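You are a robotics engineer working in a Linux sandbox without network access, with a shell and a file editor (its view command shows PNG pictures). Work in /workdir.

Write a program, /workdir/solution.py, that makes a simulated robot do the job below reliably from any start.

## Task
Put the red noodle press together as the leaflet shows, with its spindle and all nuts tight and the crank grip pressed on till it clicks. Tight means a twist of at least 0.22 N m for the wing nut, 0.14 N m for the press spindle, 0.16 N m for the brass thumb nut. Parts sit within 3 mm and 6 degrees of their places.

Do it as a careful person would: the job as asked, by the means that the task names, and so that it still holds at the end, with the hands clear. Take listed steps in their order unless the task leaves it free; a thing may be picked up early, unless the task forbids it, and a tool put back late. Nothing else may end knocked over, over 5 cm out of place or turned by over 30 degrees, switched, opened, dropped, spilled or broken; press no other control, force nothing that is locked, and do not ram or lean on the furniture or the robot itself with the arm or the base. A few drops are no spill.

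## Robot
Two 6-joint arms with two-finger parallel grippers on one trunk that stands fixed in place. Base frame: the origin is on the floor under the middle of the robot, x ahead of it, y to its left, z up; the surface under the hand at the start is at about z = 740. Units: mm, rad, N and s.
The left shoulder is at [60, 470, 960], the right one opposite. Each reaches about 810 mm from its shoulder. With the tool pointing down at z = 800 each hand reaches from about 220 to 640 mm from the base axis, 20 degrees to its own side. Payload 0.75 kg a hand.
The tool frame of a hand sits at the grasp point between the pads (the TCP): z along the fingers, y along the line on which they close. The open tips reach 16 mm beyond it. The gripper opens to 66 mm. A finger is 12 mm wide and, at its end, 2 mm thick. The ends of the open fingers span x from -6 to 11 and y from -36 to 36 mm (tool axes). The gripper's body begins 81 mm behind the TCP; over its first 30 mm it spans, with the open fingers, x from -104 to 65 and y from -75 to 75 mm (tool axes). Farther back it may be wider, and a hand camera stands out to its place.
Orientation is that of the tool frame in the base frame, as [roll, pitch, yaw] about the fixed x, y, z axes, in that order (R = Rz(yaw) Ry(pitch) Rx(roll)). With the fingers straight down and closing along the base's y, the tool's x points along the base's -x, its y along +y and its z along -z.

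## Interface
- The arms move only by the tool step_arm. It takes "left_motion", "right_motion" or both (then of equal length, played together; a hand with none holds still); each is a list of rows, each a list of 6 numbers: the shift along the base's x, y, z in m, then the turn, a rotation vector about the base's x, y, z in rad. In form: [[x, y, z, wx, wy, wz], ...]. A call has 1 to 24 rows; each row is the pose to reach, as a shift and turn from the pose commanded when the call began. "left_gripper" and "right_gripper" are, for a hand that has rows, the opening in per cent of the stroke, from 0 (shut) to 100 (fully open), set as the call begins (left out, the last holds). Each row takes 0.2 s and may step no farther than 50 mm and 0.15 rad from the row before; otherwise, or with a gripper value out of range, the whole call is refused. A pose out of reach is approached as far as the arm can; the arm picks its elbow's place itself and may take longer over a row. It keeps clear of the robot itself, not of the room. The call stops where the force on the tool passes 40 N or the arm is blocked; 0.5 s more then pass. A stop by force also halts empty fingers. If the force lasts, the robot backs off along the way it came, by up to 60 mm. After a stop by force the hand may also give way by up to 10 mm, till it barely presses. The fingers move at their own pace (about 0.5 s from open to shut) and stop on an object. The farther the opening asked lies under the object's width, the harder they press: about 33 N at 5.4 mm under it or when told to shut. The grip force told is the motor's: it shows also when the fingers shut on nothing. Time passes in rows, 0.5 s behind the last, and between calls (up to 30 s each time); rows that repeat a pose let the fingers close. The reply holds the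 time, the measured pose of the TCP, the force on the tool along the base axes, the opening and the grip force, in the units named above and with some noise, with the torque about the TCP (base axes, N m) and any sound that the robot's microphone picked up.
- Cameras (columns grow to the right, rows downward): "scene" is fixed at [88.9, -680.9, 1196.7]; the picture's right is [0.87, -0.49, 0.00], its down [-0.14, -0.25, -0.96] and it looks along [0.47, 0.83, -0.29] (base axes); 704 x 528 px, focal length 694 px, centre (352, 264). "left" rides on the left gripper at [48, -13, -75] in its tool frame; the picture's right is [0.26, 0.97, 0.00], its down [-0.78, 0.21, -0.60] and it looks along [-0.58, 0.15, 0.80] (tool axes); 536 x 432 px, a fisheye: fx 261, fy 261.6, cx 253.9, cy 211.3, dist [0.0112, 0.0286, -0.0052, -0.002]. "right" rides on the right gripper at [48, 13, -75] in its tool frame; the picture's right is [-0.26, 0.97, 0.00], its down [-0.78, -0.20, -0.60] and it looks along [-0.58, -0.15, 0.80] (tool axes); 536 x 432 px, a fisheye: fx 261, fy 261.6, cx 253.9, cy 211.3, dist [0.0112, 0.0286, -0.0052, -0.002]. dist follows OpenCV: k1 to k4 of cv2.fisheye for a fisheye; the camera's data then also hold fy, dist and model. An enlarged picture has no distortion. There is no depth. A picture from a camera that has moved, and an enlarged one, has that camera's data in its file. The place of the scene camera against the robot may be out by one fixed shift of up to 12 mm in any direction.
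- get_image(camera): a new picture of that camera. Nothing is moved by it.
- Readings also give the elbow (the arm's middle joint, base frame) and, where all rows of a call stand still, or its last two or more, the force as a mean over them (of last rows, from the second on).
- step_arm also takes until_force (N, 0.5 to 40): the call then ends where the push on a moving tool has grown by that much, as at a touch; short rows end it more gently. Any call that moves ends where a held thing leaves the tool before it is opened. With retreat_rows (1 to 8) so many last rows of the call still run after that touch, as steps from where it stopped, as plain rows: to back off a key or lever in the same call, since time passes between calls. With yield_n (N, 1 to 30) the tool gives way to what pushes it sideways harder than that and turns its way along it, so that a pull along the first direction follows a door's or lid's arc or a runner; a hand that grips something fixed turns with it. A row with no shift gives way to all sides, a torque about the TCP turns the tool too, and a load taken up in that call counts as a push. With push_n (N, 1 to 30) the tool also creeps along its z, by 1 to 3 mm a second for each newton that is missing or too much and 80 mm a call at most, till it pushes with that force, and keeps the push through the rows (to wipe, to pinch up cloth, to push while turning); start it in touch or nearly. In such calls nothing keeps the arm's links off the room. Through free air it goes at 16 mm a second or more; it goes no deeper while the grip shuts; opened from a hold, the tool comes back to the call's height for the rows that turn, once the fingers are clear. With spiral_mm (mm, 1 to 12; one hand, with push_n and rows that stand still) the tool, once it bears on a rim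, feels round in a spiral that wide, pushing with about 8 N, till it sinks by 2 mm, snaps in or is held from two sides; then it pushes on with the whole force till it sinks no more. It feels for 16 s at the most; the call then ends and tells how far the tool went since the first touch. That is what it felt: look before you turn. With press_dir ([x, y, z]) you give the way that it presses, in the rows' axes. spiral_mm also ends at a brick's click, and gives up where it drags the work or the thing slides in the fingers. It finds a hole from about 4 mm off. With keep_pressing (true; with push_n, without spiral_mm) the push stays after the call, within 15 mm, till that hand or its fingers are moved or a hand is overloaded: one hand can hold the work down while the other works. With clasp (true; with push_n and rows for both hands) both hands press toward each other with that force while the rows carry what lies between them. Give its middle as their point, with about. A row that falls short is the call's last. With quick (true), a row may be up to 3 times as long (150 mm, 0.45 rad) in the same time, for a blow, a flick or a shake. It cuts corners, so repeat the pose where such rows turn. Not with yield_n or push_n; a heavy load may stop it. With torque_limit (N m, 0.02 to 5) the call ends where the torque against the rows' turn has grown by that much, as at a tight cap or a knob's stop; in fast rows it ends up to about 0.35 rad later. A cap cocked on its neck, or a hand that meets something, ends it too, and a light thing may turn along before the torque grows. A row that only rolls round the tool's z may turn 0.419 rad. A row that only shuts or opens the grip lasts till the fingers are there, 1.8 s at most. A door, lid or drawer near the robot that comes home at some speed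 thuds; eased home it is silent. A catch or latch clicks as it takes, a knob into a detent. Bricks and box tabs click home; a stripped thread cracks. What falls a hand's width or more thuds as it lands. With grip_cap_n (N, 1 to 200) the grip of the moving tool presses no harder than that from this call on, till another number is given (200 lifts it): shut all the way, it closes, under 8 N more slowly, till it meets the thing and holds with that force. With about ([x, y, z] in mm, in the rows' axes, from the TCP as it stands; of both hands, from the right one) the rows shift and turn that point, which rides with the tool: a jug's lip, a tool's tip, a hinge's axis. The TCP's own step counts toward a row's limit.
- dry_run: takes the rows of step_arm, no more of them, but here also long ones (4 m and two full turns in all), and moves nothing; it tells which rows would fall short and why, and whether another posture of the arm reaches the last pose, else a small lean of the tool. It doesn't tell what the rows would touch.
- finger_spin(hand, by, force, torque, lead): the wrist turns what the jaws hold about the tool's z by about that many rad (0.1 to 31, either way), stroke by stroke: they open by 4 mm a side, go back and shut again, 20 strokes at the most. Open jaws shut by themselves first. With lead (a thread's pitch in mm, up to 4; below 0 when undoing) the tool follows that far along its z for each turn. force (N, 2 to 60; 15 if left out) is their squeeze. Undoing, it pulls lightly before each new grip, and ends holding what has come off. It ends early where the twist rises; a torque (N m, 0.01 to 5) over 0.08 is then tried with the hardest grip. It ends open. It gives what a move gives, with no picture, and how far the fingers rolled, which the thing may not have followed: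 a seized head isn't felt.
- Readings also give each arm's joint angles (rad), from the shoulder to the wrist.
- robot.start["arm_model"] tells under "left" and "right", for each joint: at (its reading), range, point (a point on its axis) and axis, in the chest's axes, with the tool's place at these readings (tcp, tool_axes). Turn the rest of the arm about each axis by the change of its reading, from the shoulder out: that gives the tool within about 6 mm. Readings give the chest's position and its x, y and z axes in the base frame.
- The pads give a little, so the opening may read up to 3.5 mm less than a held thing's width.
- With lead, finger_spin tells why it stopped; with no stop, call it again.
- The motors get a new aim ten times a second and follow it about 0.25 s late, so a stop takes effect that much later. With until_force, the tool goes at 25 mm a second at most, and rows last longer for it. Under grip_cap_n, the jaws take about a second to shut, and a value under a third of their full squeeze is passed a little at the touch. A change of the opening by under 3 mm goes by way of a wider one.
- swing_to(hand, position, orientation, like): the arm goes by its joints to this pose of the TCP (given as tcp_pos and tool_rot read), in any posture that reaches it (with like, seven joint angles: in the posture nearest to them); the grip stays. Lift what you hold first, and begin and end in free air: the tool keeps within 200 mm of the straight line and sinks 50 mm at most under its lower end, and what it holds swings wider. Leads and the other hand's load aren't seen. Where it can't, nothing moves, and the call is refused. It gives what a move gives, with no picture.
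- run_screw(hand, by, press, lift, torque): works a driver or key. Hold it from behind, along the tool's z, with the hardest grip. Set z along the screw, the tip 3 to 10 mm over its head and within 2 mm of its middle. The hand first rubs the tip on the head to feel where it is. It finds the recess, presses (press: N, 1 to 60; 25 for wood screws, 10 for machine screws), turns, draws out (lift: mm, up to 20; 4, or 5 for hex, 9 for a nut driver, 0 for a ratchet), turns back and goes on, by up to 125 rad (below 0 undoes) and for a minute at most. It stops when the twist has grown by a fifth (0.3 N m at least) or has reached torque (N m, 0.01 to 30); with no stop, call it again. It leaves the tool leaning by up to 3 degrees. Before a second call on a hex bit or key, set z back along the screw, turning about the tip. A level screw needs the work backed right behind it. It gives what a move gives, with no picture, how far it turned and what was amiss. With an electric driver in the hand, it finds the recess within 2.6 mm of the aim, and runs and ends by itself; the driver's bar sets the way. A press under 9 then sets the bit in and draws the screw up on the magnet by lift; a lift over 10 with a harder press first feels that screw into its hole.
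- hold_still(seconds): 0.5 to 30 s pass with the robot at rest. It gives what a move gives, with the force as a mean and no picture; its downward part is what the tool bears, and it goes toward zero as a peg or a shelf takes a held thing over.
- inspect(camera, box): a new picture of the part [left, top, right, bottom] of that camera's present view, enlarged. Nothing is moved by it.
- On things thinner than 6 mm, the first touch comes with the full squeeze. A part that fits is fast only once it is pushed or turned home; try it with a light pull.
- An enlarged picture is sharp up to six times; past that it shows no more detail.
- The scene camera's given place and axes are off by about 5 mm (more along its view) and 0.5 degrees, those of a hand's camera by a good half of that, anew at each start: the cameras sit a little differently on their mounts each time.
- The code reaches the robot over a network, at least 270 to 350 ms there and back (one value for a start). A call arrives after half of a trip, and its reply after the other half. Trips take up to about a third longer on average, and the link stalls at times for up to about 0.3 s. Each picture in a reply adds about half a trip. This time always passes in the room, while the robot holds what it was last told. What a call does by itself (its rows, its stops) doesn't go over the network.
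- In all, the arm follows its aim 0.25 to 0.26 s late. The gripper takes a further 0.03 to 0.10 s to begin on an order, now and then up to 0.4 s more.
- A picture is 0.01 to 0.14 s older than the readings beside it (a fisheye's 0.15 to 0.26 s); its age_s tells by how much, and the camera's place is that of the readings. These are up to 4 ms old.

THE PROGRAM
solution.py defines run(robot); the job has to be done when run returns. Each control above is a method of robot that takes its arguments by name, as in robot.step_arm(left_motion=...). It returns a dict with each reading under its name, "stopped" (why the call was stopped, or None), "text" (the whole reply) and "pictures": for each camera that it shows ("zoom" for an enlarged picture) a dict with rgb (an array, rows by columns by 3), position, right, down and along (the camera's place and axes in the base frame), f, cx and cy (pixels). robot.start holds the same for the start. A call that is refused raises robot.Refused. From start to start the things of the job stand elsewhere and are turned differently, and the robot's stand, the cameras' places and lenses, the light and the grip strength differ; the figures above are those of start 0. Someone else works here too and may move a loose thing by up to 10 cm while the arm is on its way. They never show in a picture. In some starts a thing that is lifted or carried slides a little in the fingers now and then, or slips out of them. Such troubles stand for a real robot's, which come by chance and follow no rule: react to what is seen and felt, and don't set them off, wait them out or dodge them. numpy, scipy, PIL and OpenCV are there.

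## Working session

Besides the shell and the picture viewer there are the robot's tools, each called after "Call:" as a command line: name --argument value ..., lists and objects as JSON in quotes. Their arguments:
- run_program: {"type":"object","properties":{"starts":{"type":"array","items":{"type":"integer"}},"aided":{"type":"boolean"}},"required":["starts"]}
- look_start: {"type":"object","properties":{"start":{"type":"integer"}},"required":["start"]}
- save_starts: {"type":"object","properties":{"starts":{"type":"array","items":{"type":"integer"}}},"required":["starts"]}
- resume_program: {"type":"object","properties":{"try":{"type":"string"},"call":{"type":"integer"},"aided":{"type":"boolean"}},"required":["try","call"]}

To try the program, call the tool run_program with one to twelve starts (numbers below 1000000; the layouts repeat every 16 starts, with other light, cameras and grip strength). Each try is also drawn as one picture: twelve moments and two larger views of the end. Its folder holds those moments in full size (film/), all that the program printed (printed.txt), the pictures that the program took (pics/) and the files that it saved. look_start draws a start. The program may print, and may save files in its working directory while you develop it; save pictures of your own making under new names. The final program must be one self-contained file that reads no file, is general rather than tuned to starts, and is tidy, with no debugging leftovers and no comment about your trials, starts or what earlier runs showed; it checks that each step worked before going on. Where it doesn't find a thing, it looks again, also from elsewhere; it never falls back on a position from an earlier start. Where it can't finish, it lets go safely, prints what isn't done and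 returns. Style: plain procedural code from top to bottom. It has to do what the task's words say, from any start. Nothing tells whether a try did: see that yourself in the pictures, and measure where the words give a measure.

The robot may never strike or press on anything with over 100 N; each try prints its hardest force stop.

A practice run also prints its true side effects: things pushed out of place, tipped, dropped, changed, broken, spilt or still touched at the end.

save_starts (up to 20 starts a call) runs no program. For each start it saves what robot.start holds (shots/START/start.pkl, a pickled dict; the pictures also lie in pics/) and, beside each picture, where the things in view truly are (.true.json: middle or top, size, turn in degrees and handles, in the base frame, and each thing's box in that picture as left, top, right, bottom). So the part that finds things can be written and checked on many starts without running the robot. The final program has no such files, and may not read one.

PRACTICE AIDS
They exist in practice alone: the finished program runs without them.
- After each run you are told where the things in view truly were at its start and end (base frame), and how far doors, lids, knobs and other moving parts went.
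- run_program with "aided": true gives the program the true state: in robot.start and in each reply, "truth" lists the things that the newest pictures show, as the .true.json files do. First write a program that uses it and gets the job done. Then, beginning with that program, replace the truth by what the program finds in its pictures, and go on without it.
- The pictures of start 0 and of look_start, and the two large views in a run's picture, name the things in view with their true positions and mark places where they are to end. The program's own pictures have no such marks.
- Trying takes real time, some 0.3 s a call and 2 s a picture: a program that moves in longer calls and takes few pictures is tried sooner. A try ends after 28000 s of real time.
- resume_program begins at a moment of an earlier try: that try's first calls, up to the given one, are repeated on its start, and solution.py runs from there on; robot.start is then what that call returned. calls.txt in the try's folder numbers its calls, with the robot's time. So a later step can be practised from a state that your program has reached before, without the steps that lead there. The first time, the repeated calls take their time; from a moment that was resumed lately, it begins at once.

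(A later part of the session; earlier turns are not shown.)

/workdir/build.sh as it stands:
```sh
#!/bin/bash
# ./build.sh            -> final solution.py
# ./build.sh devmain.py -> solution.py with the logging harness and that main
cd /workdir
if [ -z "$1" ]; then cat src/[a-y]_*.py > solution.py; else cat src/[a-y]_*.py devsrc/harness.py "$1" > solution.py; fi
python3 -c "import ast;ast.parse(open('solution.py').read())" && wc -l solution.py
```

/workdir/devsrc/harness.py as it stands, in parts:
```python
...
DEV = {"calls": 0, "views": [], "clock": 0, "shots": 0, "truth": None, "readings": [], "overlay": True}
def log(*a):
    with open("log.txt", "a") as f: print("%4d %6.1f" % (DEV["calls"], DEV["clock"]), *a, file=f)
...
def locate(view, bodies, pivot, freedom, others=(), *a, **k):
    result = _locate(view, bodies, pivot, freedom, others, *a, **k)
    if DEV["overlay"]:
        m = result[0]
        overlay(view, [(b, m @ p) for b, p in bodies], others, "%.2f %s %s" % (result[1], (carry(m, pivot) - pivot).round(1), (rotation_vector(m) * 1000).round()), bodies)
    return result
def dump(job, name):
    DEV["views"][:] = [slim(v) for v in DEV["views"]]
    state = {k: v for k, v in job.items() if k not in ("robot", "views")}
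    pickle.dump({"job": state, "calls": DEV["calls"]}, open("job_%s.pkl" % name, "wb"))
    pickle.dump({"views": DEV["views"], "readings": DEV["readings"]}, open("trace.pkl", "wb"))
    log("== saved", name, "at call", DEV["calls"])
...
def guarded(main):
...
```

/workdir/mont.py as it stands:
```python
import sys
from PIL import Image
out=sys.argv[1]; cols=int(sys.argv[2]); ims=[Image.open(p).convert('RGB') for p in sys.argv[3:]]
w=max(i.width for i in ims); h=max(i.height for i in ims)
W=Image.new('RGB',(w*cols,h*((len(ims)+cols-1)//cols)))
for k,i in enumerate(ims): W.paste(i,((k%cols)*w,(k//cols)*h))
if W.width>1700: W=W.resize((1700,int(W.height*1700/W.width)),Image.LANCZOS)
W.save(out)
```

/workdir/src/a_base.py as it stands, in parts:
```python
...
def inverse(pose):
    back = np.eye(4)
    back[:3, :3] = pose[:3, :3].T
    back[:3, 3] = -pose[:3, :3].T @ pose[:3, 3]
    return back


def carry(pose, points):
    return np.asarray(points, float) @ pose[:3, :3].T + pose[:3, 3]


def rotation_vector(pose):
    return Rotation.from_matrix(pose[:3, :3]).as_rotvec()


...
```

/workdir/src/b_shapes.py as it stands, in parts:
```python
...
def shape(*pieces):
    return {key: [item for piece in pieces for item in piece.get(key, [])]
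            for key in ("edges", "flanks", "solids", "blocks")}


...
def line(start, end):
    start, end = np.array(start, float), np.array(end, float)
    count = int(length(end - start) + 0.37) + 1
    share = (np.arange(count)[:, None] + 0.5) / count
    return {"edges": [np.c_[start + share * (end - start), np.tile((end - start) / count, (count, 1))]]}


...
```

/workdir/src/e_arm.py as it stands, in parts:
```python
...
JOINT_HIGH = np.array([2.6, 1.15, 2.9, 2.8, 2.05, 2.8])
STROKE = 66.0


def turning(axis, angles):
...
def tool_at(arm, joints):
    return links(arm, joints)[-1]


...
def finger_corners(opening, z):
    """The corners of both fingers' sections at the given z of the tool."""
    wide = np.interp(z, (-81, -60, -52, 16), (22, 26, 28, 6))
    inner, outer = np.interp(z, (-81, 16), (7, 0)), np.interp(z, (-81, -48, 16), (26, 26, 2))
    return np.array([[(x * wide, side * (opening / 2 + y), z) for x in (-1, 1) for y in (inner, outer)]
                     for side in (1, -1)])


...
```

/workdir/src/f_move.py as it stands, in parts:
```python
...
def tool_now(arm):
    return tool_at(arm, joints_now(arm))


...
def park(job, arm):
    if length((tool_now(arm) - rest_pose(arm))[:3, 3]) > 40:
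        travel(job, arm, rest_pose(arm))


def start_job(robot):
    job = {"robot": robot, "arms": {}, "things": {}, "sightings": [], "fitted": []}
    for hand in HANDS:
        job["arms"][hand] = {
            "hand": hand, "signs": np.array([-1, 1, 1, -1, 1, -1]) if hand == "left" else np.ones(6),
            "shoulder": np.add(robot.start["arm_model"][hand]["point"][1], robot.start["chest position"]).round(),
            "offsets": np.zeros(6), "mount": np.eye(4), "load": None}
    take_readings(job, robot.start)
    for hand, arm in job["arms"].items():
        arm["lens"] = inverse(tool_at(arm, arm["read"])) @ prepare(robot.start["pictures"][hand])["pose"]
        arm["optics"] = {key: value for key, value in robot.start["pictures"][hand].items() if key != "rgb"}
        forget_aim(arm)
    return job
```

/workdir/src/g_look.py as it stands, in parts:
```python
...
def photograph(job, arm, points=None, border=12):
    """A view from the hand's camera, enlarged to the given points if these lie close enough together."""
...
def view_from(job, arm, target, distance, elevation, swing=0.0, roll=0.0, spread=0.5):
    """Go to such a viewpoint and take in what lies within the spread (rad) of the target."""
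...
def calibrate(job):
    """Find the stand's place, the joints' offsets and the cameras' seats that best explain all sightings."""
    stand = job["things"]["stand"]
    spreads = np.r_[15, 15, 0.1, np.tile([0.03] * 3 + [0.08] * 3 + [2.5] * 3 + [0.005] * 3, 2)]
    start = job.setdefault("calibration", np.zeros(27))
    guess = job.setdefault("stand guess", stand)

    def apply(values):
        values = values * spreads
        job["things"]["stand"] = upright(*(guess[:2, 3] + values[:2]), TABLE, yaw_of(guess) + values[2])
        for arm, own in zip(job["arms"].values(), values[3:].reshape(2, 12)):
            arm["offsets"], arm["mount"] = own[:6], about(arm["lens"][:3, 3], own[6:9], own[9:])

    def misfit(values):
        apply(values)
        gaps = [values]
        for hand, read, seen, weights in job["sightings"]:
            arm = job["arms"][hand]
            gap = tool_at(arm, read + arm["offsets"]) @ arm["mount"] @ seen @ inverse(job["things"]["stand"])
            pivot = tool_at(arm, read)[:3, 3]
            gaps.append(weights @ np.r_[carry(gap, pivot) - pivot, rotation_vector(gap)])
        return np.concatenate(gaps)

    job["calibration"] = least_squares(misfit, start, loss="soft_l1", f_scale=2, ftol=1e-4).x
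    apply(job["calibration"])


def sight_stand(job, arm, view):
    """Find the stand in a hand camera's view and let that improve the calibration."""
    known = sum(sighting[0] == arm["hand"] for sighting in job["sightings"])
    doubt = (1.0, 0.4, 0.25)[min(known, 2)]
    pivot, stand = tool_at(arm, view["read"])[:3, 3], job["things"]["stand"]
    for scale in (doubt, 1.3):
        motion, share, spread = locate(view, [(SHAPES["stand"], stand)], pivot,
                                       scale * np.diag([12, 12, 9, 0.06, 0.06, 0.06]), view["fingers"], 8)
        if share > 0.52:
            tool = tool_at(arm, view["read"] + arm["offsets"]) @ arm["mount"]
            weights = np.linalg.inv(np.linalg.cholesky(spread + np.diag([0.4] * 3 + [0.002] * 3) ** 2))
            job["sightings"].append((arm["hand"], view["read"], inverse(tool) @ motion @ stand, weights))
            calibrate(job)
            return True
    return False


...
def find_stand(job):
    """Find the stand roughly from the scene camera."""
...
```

```bash
cd /workdir; python3 - <<'EOF'
import re
p='src/e_arm.py'; s=open(p).read()
s=s.replace('''STROKE = 66.0
''','''STROKE = 66.0
TIP = np.array([2.6, 0.0, 16.0])
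''')
s=s.replace('''    wide = np.interp(z, (-81, -60, -52, 16), (22, 26, 28, 6))
    inner, outer = np.interp(z, (-81, 16), (7, 0)), np.interp(z, (-81, -48, 16), (26, 26, 2))
    return np.array([[(x * wide, side * (opening / 2 + y), z) for x in (-1, 1) for y in (inner, outer)]
                     for side in (1, -1)])
''','''    wide = np.interp(z, (-81, -60, -52, 16), (22, 26, 27, 5.6))
    inner, outer = np.interp(z, (-81, 16), (7, 0)), np.interp(z, (-81, -48, 16), (26, 26, 2))
    return np.array([[(TIP[0] + x * wide, side * (opening / 2 + y), z) for x in (-1, 1) for y in (inner, outer)]
                     for side in (1, -1)])


def fingertips(opening):
    """The three edges of each fingertip that the hand's camera sees against the room."""
    edges = (((7.0, 0, 16.4), (-1.6, 0, 16.4)), ((-2.6, 0.1, 15.4), (-10.4, 2.2, -9.6)), ((8.0, 2, 15.4), (13.5, 12, -9.6)))
    return shape(*[line(*[(x, side * (opening / 2 + y), z) for x, y, z in edge]) for edge in edges for side in (1, -1)])
''')
open(p,'w').write(s)
p='src/g_look.py'; s=open(p).read()
s=s.replace('''        gaps = [values]
        for hand, read, seen, weights in job["sightings"]:''','''        gaps = [values]
        for arm in job["arms"].values():
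            for seen, weights in arm["finger sightings"]:
                gap = arm["mount"] @ seen
                gaps.append(weights @ np.r_[carry(gap, TIP) - TIP, rotation_vector(gap)])
        for hand, read, seen, weights in job["sightings"]:''')
s=s.replace('''def sight_stand(job, arm, view):''','''def weights_for(covariance, slack):
    return np.linalg.inv(np.linalg.cholesky(covariance + np.diag(np.repeat(slack, 3)) ** 2))


def sight_fingers(job, arm):
    """Find the fingertips in the hand's own camera, which tells how that sits on the hand."""
    view = photograph(job, arm, carry(tool_now(arm), finger_corners(arm["opening"], 16).reshape(-1, 3)), 45)
    view["pose"] = inverse(tool_at(arm, view["read"])) @ view["told"]
    motion, share, spread = locate(view, [(fingertips(arm["opening"]), np.eye(4))], TIP, np.diag([3] * 3 + [0.005] * 3))
    if share > 0.65:
        arm["finger sightings"].append((motion, weights_for(spread, (0.3, 0.01))))
        calibrate(job)


def sight_stand(job, arm, view):''')
s=s.replace('''            weights = np.linalg.inv(np.linalg.cholesky(spread + np.diag([0.4] * 3 + [0.002] * 3) ** 2))
            job["sightings"].append((arm["hand"], view["read"], inverse(tool) @ motion @ stand, weights))''','''            job["sightings"].append((arm["hand"], view["read"], inverse(tool) @ motion @ stand,
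                                     weights_for(spread, (0.4, 0.002))))''')
s=s.replace("[2.5] * 3 + [0.005] * 3, 2)]","[3] * 3 + [0.005] * 3, 2)]")
open(p,'w').write(s)
p='src/f_move.py'; s=open(p).read()
s=s.replace('''"mount": np.eye(4), "load": None}''','''"mount": np.eye(4), "finger sightings": [], "load": None}''')
s=s.replace('''"sightings": [], "fitted": []}''','''"sightings": [], "fitted": [], "headroom": 180}''')
open(p,'w').write(s)
EOF
cat > devsrc/m1.py <<'EOF'

def main(robot):
    job = start_job(robot)
    log("stand", find_stand(job), job["things"]["stand"][:3, 3])
    park(job, job["arms"]["right"])
    for hand, arm in job["arms"].items():
        side = np.sign(arm["shoulder"][1])
        for distance, elevation, swing, roll in ((420, 0.8, 0, 0), (330, 0.55, side * 0.6, 0.3 * side), (330, 0.7, -side * 0.6, -0.3 * side)):
            view = view_from(job, arm, carry(job["things"]["stand"], (0, 0, 90)), distance, elevation, swing, roll, 0.45)
            log("sight", view and sight_stand(job, arm, view), job["things"]["stand"][:3, 3], arm["offsets"] * 1000, arm["mount"][:3, 3])
        for target in ((60, side * 185 - 20, 0), (-150, side * 200 - 20, 0), (-150, side * 50, 0)):
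            view = view_from(job, arm, carry(job["things"]["stand"], target), 400, 1.2, 0, 0, 0.5)
            log("survey", view and view["pose"][:3, 3], tool_now(arm)[:3, 3])
            if view: view["tile"] = 1
        sight_fingers(job, arm); DEV["views"][-1]["tips"] = 1
        log("fingers", len(arm["finger sightings"]), job["things"]["stand"][:3, 3], arm["offsets"] * 1000, arm["mount"][:3, 3])
        park(job, arm)
    dump(job, "cal")
run = guarded(main)
EOF
./build.sh devsrc/m1.py
```

```text
934 solution.py
```

Call:
run_program --starts '[17,18,19,21,22,23,24,25]'

```text
start 17: the program ran to its end; ended at 52 s after 29 calls; force stops 0; side effects: none; picture: runs/008_start17/film.png
truly, at the start (base frame, mm): blue catch sieve middle [335.0, -55.0, 749.0], turned -3.0 degrees; brass noodle die middle [425.0, 70.0, 754.0], turned 25.0 degrees; orange sealing ring middle [249.0, 127.0, 743.0], turned -136.0 degrees; steel dough barrel middle [550.0, 162.0, 777.0], turned 57.0 degrees; white piston middle [621.0, 53.0, 757.0], turned -17.0 degrees; red cross head middle [335.0, 204.0, 750.0], turned 1.0 degrees; black hand wheel middle [577.0, -208.0, 755.0], turned -122.0 degrees; wing nut middle [310.0, -156.0, 751.0], turned -51.0 degrees; wing nut middle [335.0, 51.0, 751.0], turned 131.0 degrees; press spindle middle [451.0, -218.0, 811.0], turned -90.0 degrees; brass thumb nut middle [409.0, -108.0, 750.0], turned 55.0 degrees; wooden crank grip middle [624.0, 136.0, 758.0], turned 84.0 degrees; green cracker tub middle [331.0, -327.0, 774.0], turned -101.0 degrees; blue cracker tub middle [426.0, -327.0, 774.0], turned -83.0 degrees; red cracker tub middle [331.0, -415.0, 774.0], turned -110.0 degrees; yellow cracker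 tub middle [426.0, -415.0, 774.0], turned -92.0 degrees
truly, at the end (base frame, mm): blue catch sieve middle [335.0, -55.0, 749.0], turned -3.0 degrees; brass noodle die middle [425.0, 70.0, 754.0], turned 25.0 degrees; orange sealing ring middle [249.0, 127.0, 743.0], turned -136.0 degrees; steel dough barrel middle [550.0, 162.0, 777.0], turned 57.0 degrees; white piston middle [621.0, 53.0, 757.0], turned -17.0 degrees; red cross head middle [335.0, 204.0, 750.0], turned 1.0 degrees; black hand wheel middle [577.0, -208.0, 755.0], turned -122.0 degrees; wing nut middle [310.0, -156.0, 751.0], turned -51.0 degrees; wing nut middle [335.0, 51.0, 751.0], turned 131.0 degrees; press spindle middle [451.0, -218.0, 811.0], turned -90.0 degrees; brass thumb nut middle [409.0, -108.0, 750.0], turned 55.0 degrees; wooden crank grip middle [624.0, 136.0, 758.0], turned 84.0 degrees; red cracker tub middle [331.0, -415.0, 774.0], turned -110.0 degrees; green cracker tub middle [331.0, -327.0, 774.0], turned -101.0 degrees; yellow cracker tub middle [426.0, -415.0, 774.0], turned -92.0 degrees; blue cracker tub middle [426.0, -327.0, 774.0], turned -83.0 degrees

start 18: the program ran to its end; ended at 53 s after 29 calls; force stops 0; side effects: none; picture: runs/008_start18/film.png
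truly, at the start (base frame, mm): blue catch sieve middle [359.0, -6.0, 748.0], turned -80.0 degrees; brass noodle die middle [313.0, 191.0, 754.0], turned -10.0 degrees; orange sealing ring middle [383.0, 97.0, 743.0], turned 42.0 degrees; steel dough barrel middle [602.0, 260.0, 777.0], turned -154.0 degrees; white piston middle [453.0, 250.0, 757.0], turned -32.0 degrees; red cross head middle [329.0, 283.0, 750.0], turned -2.0 degrees; black hand wheel middle [541.0, -111.0, 755.0], turned 162.0 degrees; wing nut middle [318.0, -130.0, 751.0], turned 100.0 degrees; wing nut middle [642.0, 40.0, 751.0], turned 51.0 degrees; press spindle middle [451.0, -118.0, 811.0], turned -90.0 degrees; brass thumb nut middle [593.0, 186.0, 750.0], turned -60.0 degrees; wooden crank grip middle [457.0, -49.0, 758.0], turned 103.0 degrees; green cracker tub middle [331.0, -227.0, 774.0], turned -101.0 degrees; blue cracker tub middle [426.0, -227.0, 774.0], turned -83.0 degrees; red cracker tub middle [331.0, -315.0, 774.0], turned -110.0 degrees; yellow cracker tub middle [426.0, -315.0, 774.0], turned -92.0 degrees
truly, at the end (base frame, mm): blue catch sieve middle [359.0, -6.0, 748.0], turned -80.0 degrees; brass noodle die middle [313.0, 191.0, 754.0], turned -10.0 degrees; orange sealing ring middle [383.0, 97.0, 743.0], turned 42.0 degrees; steel dough barrel middle [602.0, 260.0, 777.0], turned -154.0 degrees; white piston middle [453.0, 250.0, 757.0], turned -32.0 degrees; red cross head middle [329.0, 283.0, 750.0], turned -2.0 degrees; black hand wheel middle [541.0, -111.0, 755.0], turned 162.0 degrees; wing nut middle [318.0, -130.0, 751.0], turned 100.0 degrees; wing nut middle [642.0, 40.0, 751.0], turned 51.0 degrees; press spindle middle [451.0, -118.0,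 811.0], turned -90.0 degrees; brass thumb nut middle [593.0, 186.0, 750.0], turned -60.0 degrees; wooden crank grip middle [457.0, -49.0, 758.0], turned 103.0 degrees; red cracker tub middle [331.0, -315.0, 774.0], turned -110.0 degrees; yellow cracker tub middle [426.0, -315.0, 774.0], turned -92.0 degrees; brown carton left bottom flap middle [324.0, -460.0, 748.0], turned to 0.0 degrees (shut 90.0, open 0.0); green cracker tub middle [331.0, -227.0, 774.0], turned -101.0 degrees
truly, parts that move: brown carton left bottom flap turns from 90 (shut) to 0 (open) degrees: 0 at the start, 0 to 0 on the way, 0 at the end

start 19: the program ran to its end; ended at 50 s after 29 calls; force stops 0; side effects: none; picture: runs/008_start19/film.png
truly, at the start (base frame, mm): blue catch sieve middle [322.0, 3.0, 748.0], turned 99.0 degrees; brass noodle die middle [308.0, 105.0, 754.0], turned -147.0 degrees; orange sealing ring middle [442.0, 127.0, 743.0], turned -91.0 degrees; steel dough barrel middle [348.0, -140.0, 777.0], turned 115.0 degrees; white piston middle [621.0, 18.0, 757.0], turned -139.0 degrees; red cross head middle [568.0, 155.0, 750.0], turned -153.0 degrees; black hand wheel middle [596.0, -220.0, 755.0], turned -89.0 degrees; wing nut middle [633.0, -71.0, 751.0], turned -170.0 degrees; wing nut middle [322.0, -200.0, 751.0], turned -180.0 degrees; press spindle middle [451.0, -218.0, 811.0], turned -90.0 degrees; brass thumb nut middle [432.0, 25.0, 750.0], turned 90.0 degrees; wooden crank grip middle [421.0, -117.0, 758.0], turned 154.0 degrees; green cracker tub middle [331.0, -327.0, 774.0], turned -101.0 degrees; blue cracker tub middle [426.0, -327.0, 774.0], turned -83.0 degrees; red cracker tub middle [331.0, -415.0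, 774.0], turned -110.0 degrees; yellow cracker tub middle [426.0, -415.0, 774.0], turned -92.0 degrees
truly, at the end (base frame, mm): blue catch sieve middle [322.0, 3.0, 748.0], turned 99.0 degrees; brass noodle die middle [308.0, 105.0, 754.0], turned -147.0 degrees; orange sealing ring middle [442.0, 127.0, 743.0], turned -91.0 degrees; steel dough barrel middle [348.0, -140.0, 777.0], turned 115.0 degrees; white piston middle [621.0, 18.0, 757.0], turned -139.0 degrees; red cross head middle [568.0, 155.0, 750.0], turned -153.0 degrees; black hand wheel middle [596.0, -220.0, 755.0], turned -89.0 degrees; wing nut middle [633.0, -71.0, 751.0], turned -170.0 degrees; wing nut middle [322.0, -200.0, 751.0], turned -180.0 degrees; press spindle middle [451.0, -218.0, 811.0], turned -90.0 degrees; brass thumb nut middle [432.0, 25.0, 750.0], turned 90.0 degrees; wooden crank grip middle [421.0, -117.0, 758.0], turned 154.0 degrees; red cracker tub middle [331.0, -415.0, 774.0], turned -110.0 degrees; green cracker tub middle [331.0, -327.0, 774.0], turned -101.0 degrees; yellow cracker tub middle [426.0, -415.0, 774.0], turned -92.0 degrees; blue cracker tub middle [426.0, -327.0, 774.0], turned -83.0 degrees

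start 21: the program ran to its end; ended at 52 s after 29 calls; force stops 0; side effects: none; picture: runs/008_start21/film.png
truly, at the start (base frame, mm): blue catch sieve middle [343.0, 90.0, 748.0], turned -16.0 degrees; brass noodle die middle [318.0, 219.0, 754.0], turned 157.0 degrees; orange sealing ring middle [640.0, 144.0, 743.0], turned -172.0 degrees; steel dough barrel middle [490.0, 242.0, 777.0], turned 75.0 degrees; white piston middle [395.0, 201.0, 757.0], turned -179.0 degrees; red cross head middle [350.0, 305.0, 750.0], turned 1.0 degrees; black hand wheel middle [622.0, -61.0, 755.0], turned 30.0 degrees; wing nut middle [361.0, -31.0, 751.0], turned 151.0 degrees; wing nut middle [439.0, 95.0, 751.0], turned 160.0 degrees; press spindle middle [451.0, -118.0, 811.0], turned -90.0 degrees; brass thumb nut middle [633.0, 78.0, 750.0], turned -107.0 degrees; wooden crank grip middle [450.0, -56.0, 758.0], turned 18.0 degrees; green cracker tub middle [331.0, -227.0, 774.0], turned -101.0 degrees; blue cracker tub middle [426.0, -227.0, 774.0], turned -83.0 degrees; red cracker tub middle [331.0, -315.0, 774.0], turned -110.0 degrees; yellow cracker tub middle [426.0, -315.0, 774.0], turned -92.0 degrees
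truly, at the end (base frame, mm): blue catch sieve middle [343.0, 90.0, 748.0], turned -16.0 degrees; brass noodle die middle [318.0, 219.0, 754.0], turned 157.0 degrees; orange sealing ring middle [640.0, 144.0, 743.0], turned -172.0 degrees; steel dough barrel middle [490.0, 242.0, 777.0], turned 75.0 degrees; white piston middle [395.0, 201.0, 757.0], turned -179.0 degrees; red cross head middle [350.0, 305.0, 750.0], turned 1.0 degrees; black hand wheel middle [622.0, -61.0, 755.0], turned 30.0 degrees; wing nut middle [361.0, -31.0, 751.0], turned 151.0 degrees; wing nut middle [439.0, 95.0, 751.0], turned 160.0 degrees; press spindle middle [451.0, -118.0, 811.0], turned -90.0 degrees; brass thumb nut middle [633.0, 78.0, 750.0], turned -107.0 degrees; wooden crank grip middle [450.0, -56.0, 758.0], turned 18.0 degrees; red cracker tub middle [331.0, -315.0, 774.0], turned -110.0 degrees; brown carton left bottom flap middle [324.0, -460.0, 748.0], turned to 0.0 degrees (shut 90.0, open 0.0); yellow cracker tub middle [426.0, -315.0, 774.0], turned -92.0 degrees; green cracker tub middle [331.0, -227.0, 774.0], turned -101.0 degrees
truly, parts that move: brown carton left bottom flap turns from 90 (shut) to 0 (open) degrees: 0 at the start, 0 to 0 on the way, 0 at the end

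start 22: the program ran to its end; ended at 53 s after 29 calls; force stops 0; side effects: none; picture: runs/008_start22/film.png
truly, at the start (base frame, mm): blue catch sieve middle [347.0, 53.0, 749.0], turned -19.0 degrees; brass noodle die middle [336.0, 192.0, 754.0], turned -89.0 degrees; orange sealing ring middle [334.0, 310.0, 743.0], turned -149.0 degrees; steel dough barrel middle [423.0, 231.0, 777.0], turned 47.0 degrees; white piston middle [601.0, 194.0, 757.0], turned 89.0 degrees; red cross head middle [259.0, 272.0, 750.0], turned 87.0 degrees; black hand wheel middle [592.0, -104.0, 755.0], turned 163.0 degrees; wing nut middle [311.0, -148.0, 751.0], turned -58.0 degrees; wing nut middle [430.0, -38.0, 751.0], turned 108.0 degrees; press spindle middle [451.0, -118.0, 811.0], turned -90.0 degrees; brass thumb nut middle [311.0, -61.0, 750.0], turned -41.0 degrees; wooden crank grip middle [605.0, 19.0, 758.0], turned -7.0 degrees; green cracker tub middle [331.0, -227.0, 774.0], turned -101.0 degrees; blue cracker tub middle [426.0, -227.0, 774.0], turned -83.0 degrees; red cracker tub middle [331.0, -315.0, 774.0], turned -110.0 degrees; yellow cracker tub middle [426.0, -315.0, 774.0], turned -92.0 degrees
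truly, at the end (base frame, mm): blue catch sieve middle [347.0, 53.0, 749.0], turned -19.0 degrees; brass noodle die middle [336.0, 192.0, 754.0], turned -89.0 degrees; orange sealing ring middle [334.0, 310.0, 743.0], turned -149.0 degrees; steel dough barrel middle [423.0, 231.0, 777.0], turned 47.0 degrees; white piston middle [601.0, 194.0, 757.0], turned 89.0 degrees; red cross head middle [259.0, 272.0, 750.0], turned 87.0 degrees; black hand wheel middle [592.0, -104.0, 755.0], turned 163.0 degrees; wing nut middle [311.0, -148.0, 751.0], turned -58.0 degrees; wing nut middle [430.0, -38.0, 751.0], turned 108.0 degrees; press spindle middle [451.0, -118.0, 811.0], turned -90.0 degrees; brass thumb nut middle [311.0, -61.0, 750.0], turned -41.0 degrees; wooden crank grip middle [605.0, 19.0, 758.0], turned -7.0 degrees; red cracker tub middle [331.0, -315.0, 774.0], turned -110.0 degrees; brown carton left bottom flap middle [324.0, -460.0, 748.0], turned to 0.0 degrees (shut 90.0, open 0.0); yellow cracker tub middle [426.0, -315.0, 774.0], turned -92.0 degrees; green cracker tub middle [331.0, -227.0, 774.0], turned -101.0 degrees
truly, parts that move: brown carton left bottom flap turns from 90 (shut) to 0 (open) degrees: 0 at the start, 0 to 0 on the way, 0 at the end

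start 23: the program ran to its end; ended at 51 s after 29 calls; force stops 0; side effects: none; picture: runs/008_start23/film.png
truly, at the start (base frame, mm): blue catch sieve middle [308.0, 15.0, 748.0], turned 15.0 degrees; brass noodle die middle [412.0, -33.0, 754.0], turned -111.0 degrees; orange sealing ring middle [455.0, 210.0, 743.0], turned -80.0 degrees; steel dough barrel middle [587.0, 229.0, 777.0], turned 49.0 degrees; white piston middle [466.0, 295.0, 757.0], turned -134.0 degrees; red cross head middle [306.0, 257.0, 750.0], turned 122.0 degrees; black hand wheel middle [544.0, -118.0, 755.0], turned 68.0 degrees; wing nut middle [377.0, -129.0, 751.0], turned -79.0 degrees; wing nut middle [397.0, 121.0, 751.0], turned -48.0 degrees; press spindle middle [451.0, -118.0, 811.0], turned -90.0 degrees; brass thumb nut middle [611.0, 68.0, 750.0], turned 41.0 degrees; wooden crank grip middle [306.0, 161.0, 758.0], turned -85.0 degrees; green cracker tub middle [331.0, -227.0, 774.0], turned -101.0 degrees; blue cracker tub middle [426.0, -227.0, 774.0], turned -83.0 degrees; red cracker tub middle [331.0, -315.0, 774.0], turned -110.0 degrees; yellow cracker tub middle [426.0, -315.0, 774.0], turned -92.0 degrees
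truly, at the end (base frame, mm): blue catch sieve middle [308.0, 15.0, 748.0], turned 15.0 degrees; brass noodle die middle [412.0, -33.0, 754.0], turned -111.0 degrees; orange sealing ring middle [455.0, 210.0, 743.0], turned -80.0 degrees; steel dough barrel middle [587.0, 229.0, 777.0], turned 49.0 degrees; white piston middle [466.0, 295.0, 757.0], turned -134.0 degrees; red cross head middle [306.0, 257.0, 750.0], turned 122.0 degrees; black hand wheel middle [544.0, -118.0, 755.0], turned 68.0 degrees; wing nut middle [377.0, -129.0, 751.0], turned -79.0 degrees; wing nut middle [397.0, 121.0, 751.0], turned -48.0 degrees; press spindle middle [451.0, -118.0, 811.0], turned -90.0 degrees; brass thumb nut middle [611.0, 68.0, 750.0], turned 41.0 degrees; wooden crank grip middle [306.0, 161.0, 758.0], turned -85.0 degrees; red cracker tub middle [331.0, -315.0, 774.0], turned -110.0 degrees; brown carton left bottom flap middle [324.0, -460.0, 748.0], turned to 0.0 degrees (shut 90.0, open 0.0); yellow cracker tub middle [426.0, -315.0, 774.0], turned -92.0 degrees; green cracker tub middle [331.0, -227.0, 774.0], turned -101.0 degrees
truly, parts that move: brown carton left bottom flap turns from 90 (shut) to 0 (open) degrees: 0 at the start, 0 to 0 on the way, 0 at the end

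start 24: the program ran to its end; ended at 51 s after 29 calls; force stops 0; side effects: none; picture: runs/008_start24/film.png
truly, at the start (base frame, mm): blue catch sieve middle [303.0, 156.0, 749.0], turned 9.0 degrees; brass noodle die middle [308.0, 284.0, 754.0], turned 88.0 degrees; orange sealing ring middle [402.0, 171.0, 743.0], turned -64.0 degrees; steel dough barrel middle [597.0, 312.0, 777.0], turned -160.0 degrees; white piston middle [619.0, 423.0, 757.0], turned 126.0 degrees; red cross head middle [359.0, 362.0, 750.0], turned -12.0 degrees; black hand wheel middle [591.0, -20.0, 755.0], turned -172.0 degrees; wing nut middle [596.0, 165.0, 751.0], turned -99.0 degrees; wing nut middle [385.0, 261.0, 751.0], turned -132.0 degrees; press spindle middle [451.0, -18.0, 811.0], turned -90.0 degrees; brass thumb nut middle [370.0, 26.0, 750.0], turned -54.0 degrees; wooden crank grip middle [380.0, -34.0, 758.0], turned 65.0 degrees; green cracker tub middle [331.0, -127.0, 774.0], turned -101.0 degrees; blue cracker tub middle [426.0, -127.0, 774.0], turned -83.0 degrees; red cracker tub middle [331.0, -215.0, 774.0], turned -110.0 degrees; yellow cracker tub middle [426.0, -215.0, 774.0], turned -92.0 degrees
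truly, at the end (base frame, mm): blue catch sieve middle [303.0, 156.0, 749.0], turned 9.0 degrees; brass noodle die middle [308.0, 284.0, 754.0], turned 88.0 degrees; orange sealing ring middle [402.0, 171.0, 743.0], turned -64.0 degrees; steel dough barrel middle [597.0, 312.0, 777.0], turned -160.0 degrees; white piston middle [619.0, 423.0, 757.0], turned 126.0 degrees; red cross head middle [359.0, 362.0, 750.0], turned -12.0 degrees; black hand wheel middle [591.0, -20.0, 755.0], turned -172.0 degrees; wing nut middle [596.0, 165.0, 751.0], turned -99.0 degrees; wing nut middle [385.0, 261.0, 751.0], turned -132.0 degrees; press spindle middle [451.0, -18.0, 811.0], turned -90.0 degrees; brass thumb nut middle [370.0, 26.0, 750.0], turned -54.0 degrees; wooden crank grip middle [380.0, -34.0, 758.0], turned 65.0 degrees; brown carton left bottom flap middle [324.0, -360.0, 748.0], turned to 0.0 degrees (shut 90.0, open 0.0); brown carton front bottom flap middle [320.0, -395.0, 742.0], turned to 0.0 degrees (shut 90.0, open 0.0); brown carton left wall middle [406.0, -360.0, 748.0], turned to 2.0 degrees (shut 90.0, open 0.0); red cracker tub middle [331.0, -215.0, 774.0], turned -110.0 degrees
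truly, parts that move: brown carton left bottom flap turns from 90 (shut) to 0 (open) degrees: 0 at the start, 0 to 0 on the way, 0 at the end; brown carton front bottom flap turns from 90 (shut) to 0 (open) degrees: 0 at the start, 0 to 0 on the way, 0 at the end; brown carton left wall turns from 90 (shut) to 0 (open) degrees: 2 at the start, 2 to 2 on the way, 2 at the end

start 25: the program ran to its end; ended at 53 s after 29 calls; force stops 0; side effects: none; picture: runs/008_start25/film.png
truly, at the start (base frame, mm): blue catch sieve middle [302.0, 239.0, 748.0], turned -171.0 degrees; brass noodle die middle [403.0, 291.0, 754.0], turned 151.0 degrees; orange sealing ring middle [602.0, 195.0, 743.0], turned -28.0 degrees; steel dough barrel middle [620.0, 306.0, 777.0], turned 113.0 degrees; white piston middle [541.0, 330.0, 757.0], turned -77.0 degrees; red cross head middle [370.0, 388.0, 750.0], turned -17.0 degrees; black hand wheel middle [561.0, 15.0, 755.0], turned -19.0 degrees; wing nut middle [289.0, 47.0, 751.0], turned 50.0 degrees; wing nut middle [381.0, 114.0, 751.0], turned -41.0 degrees; press spindle middle [451.0, -18.0, 811.0], turned -90.0 degrees; brass thumb nut middle [345.0, -22.0, 750.0], turned -4.0 degrees; wooden crank grip middle [366.0, 64.0, 758.0], turned -42.0 degrees; green cracker tub middle [331.0, -127.0, 774.0], turned -101.0 degrees; blue cracker tub middle [426.0, -127.0, 774.0], turned -83.0 degrees; red cracker tub middle [331.0, -215.0, 774.0], turned -110.0 degrees; yellow cracker tub middle [426.0, -215.0, 774.0], turned -92.0 degrees
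truly, at the end (base frame, mm): blue catch sieve middle [302.0, 239.0, 748.0], turned -171.0 degrees; brass noodle die middle [403.0, 291.0, 754.0], turned 151.0 degrees; orange sealing ring middle [602.0, 195.0, 743.0], turned -28.0 degrees; steel dough barrel middle [620.0, 306.0, 777.0], turned 113.0 degrees; white piston middle [541.0, 330.0, 757.0], turned -77.0 degrees; red cross head middle [370.0, 388.0, 750.0], turned -17.0 degrees; black hand wheel middle [561.0, 15.0, 755.0], turned -19.0 degrees; wing nut middle [289.0, 47.0, 751.0], turned 50.0 degrees; wing nut middle [381.0, 114.0, 751.0], turned -41.0 degrees; press spindle middle [451.0, -18.0, 811.0], turned -90.0 degrees; brass thumb nut middle [345.0, -22.0, 750.0], turned -4.0 degrees; wooden crank grip middle [366.0, 64.0, 758.0], turned -42.0 degrees; brown carton left bottom flap middle [324.0, -360.0, 748.0], turned to 0.0 degrees (shut 90.0, open 0.0); brown carton front bottom flap middle [320.0, -395.0, 742.0], turned to 0.0 degrees (shut 90.0, open 0.0); red cracker tub middle [331.0, -215.0, 774.0], turned -110.0 degrees; brown carton left wall middle [406.0, -360.0, 748.0], turned to 2.0 degrees (shut 90.0, open 0.0)
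truly, parts that move: brown carton left bottom flap turns from 90 (shut) to 0 (open) degrees: 0 at the start, 0 to 0 on the way, 0 at the end; brown carton front bottom flap turns from 90 (shut) to 0 (open) degrees: 0 at the start, 0 to 0 on the way, 0 at the end; brown carton left wall turns from 90 (shut) to 0 (open) degrees: 2 at the start, 2 to 2 on the way, 2 at the end
```

```bash
cd /workdir; cat runs/008_start17/log.txt | cut -c1-150; grep -h fingers runs/008_*/log.txt | cut -c1-140; python3 mont.py /tmp/a.png 7 $(ls runs/008_start17/pics/*zoom.png) $(ls runs/008_start22/pics/*zoom.png)
```

```text
   0    0.0 stand 0.6821669404182622 [512.93 -12.71 740.  ]
   3    7.9 sight True [521.12 -26.39 740.  ] [  5.35 -10.91   4.73 -41.85 -40.56 -22.18] [0.65 0.14 0.  ]
   5   11.2 sight True [518.69 -28.14 740.  ] [ 13.99  -5.87   0.86 -54.31 -36.48   8.09] [ 0.55 -0.53 -1.05]
   7   15.3 sight True [518.86 -28.25 740.  ] [ 13.94  -4.28  -1.15 -53.87 -38.77  14.18] [ 1.56  1.44 -0.92]
   9   18.9 survey [ 426.22  237.41 1097.82] [ 484.71  213.11 1030.99]
  11   21.3 survey [ 268.96  259.85 1112.13] [ 315.99  226.98 1041.89]
  13   23.6 survey [ 286.18  142.26 1112.59] [ 325.65  104.03 1040.96]
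  14   23.6 fingers 1 [517.72 -27.12 740.  ] [ 14.27  -6.29   0.77 -53.84 -38.42  11.61] [ 2.73  0.54 -1.31]
  17   30.2 sight True [516.98 -27.44 740.  ] [-28.03  -5.03   5.72   4.33  17.82 -22.5 ] [ 0.42 -0.85 -0.08]
  19   33.7 sight True [516.24 -27.48 740.  ] [-17.76  -2.26   1.31  -2.73  16.63  -6.88] [ 3.32 -2.44 -0.31]
  21   38.5 sight True [514.87 -28.96 740.  ] [-16.55  -2.08   0.87  -1.62  17.98  -4.78] [ 4.28 -3.2  -1.13]
  23   42.5 survey [ 439.16 -299.05 1113.36] [ 496.   -284.08 1042.43]
  25   45.0 survey [ 244.78 -337.41 1112.55] [ 298.3  -310.82 1042.62]
  27   47.5 survey [ 275.26 -196.1  1113.27] [ 317.8  -157.5  1041.32]
  28   47.5 fingers 1 [513.37 -30.49 740.  ] [-16.8   -4.26   4.04  -1.86  18.1   -3.15] [ 5.47 -2.54 -2.06]
  29   51.9 == saved cal at call 29
  14   23.6 fingers 1 [517.72 -27.12 740.  ] [ 14.27  -6.29   0.77 -53.84 -38.42  11.61] [ 2.73  0.54 -1.31]
  28   47.5 fingers 1 [513.37 -30.49 740.  ] [-16.8   -4.26   4.04  -1.86  18.1   -3.15] [ 5.47 -2.54 -2.06]
  14   25.2 fingers 1 [517.82  77.89 740.  ] [-13.92  -5.3    7.55  43.5  -47.98  -2.1 ] [-0.33  0.7   2.99]
  28   48.3 fingers 1 [513.49  71.65 740.  ] [-14.45   3.42  -2.59  -0.33  29.77   1.  ] [-1.51 -0.66  1.84]
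  14   23.2 fingers 1 [508.08 -24.5  740.  ] [-2.12 -5.    6.75 -0.19 -2.44 66.49] [-2.21 -2.43 -0.01]
  28   46.0 fingers 1 [510.29 -22.7  740.  ] [-14.57  -1.49   0.21  35.46   7.67 -39.87] [-0.94  1.33  0.42]
  14   24.6 fingers 1 [511.44  79.33 740.  ] [ -1.98   1.39   1.79  23.73   2.7  -40.18] [-1.22 -1.56 -0.74]
  28   46.9 fingers 1 [512.54  78.85 740.  ] [  9.2   -2.17   5.34 -15.33 -30.75 -30.54] [ 0.62  1.39 -0.67]
  14   24.8 fingers 1 [504.7   77.08 740.  ] [ 2.4  -3.19  6.8  -0.95 26.37 18.07] [ 3.91  1.53 -2.05]
  28   48.2 fingers 1 [506.21  78.14 740.  ] [ 2.07 -5.34  8.8  -1.65  3.7  13.8 ] [-0.36 -0.51 -1.09]
  14   23.9 fingers 1 [516.17  76.68 740.  ] [ 18.16  -3.31   0.01 -43.54 -15.4  -73.88] [-2.25  2.55  6.43]
  28   46.3 fingers 1 [513.09  74.65 740.  ] [-30.65  -9.26   9.5   66.1    1.95 -41.45] [ 2.53  0.49 -4.32]
  14   25.2 fingers 1 [513.8  177.13 740.  ] [-18.12  -6.01   5.82  41.46 -28.92 -36.76] [-2.25 -1.29  4.6 ]
  28   46.2 fingers 1 [514.21 177.76 740.  ] [ -1.84  -3.85   3.71   8.49 -24.62 -50.5 ] [-2.37 -3.69 -0.57]
  14   25.9 fingers 1 [512.73 173.02 740.  ] [-12.84  -4.96   1.04   6.77 -26.34  36.16] [-0.43  3.87  1.04]
  28   48.4 fingers 0 [513.97 174.54 740.  ] [  4.01   0.16  -5.64  -8.6  -20.94 -38.91] [-3.59 -2.03  9.12]
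```

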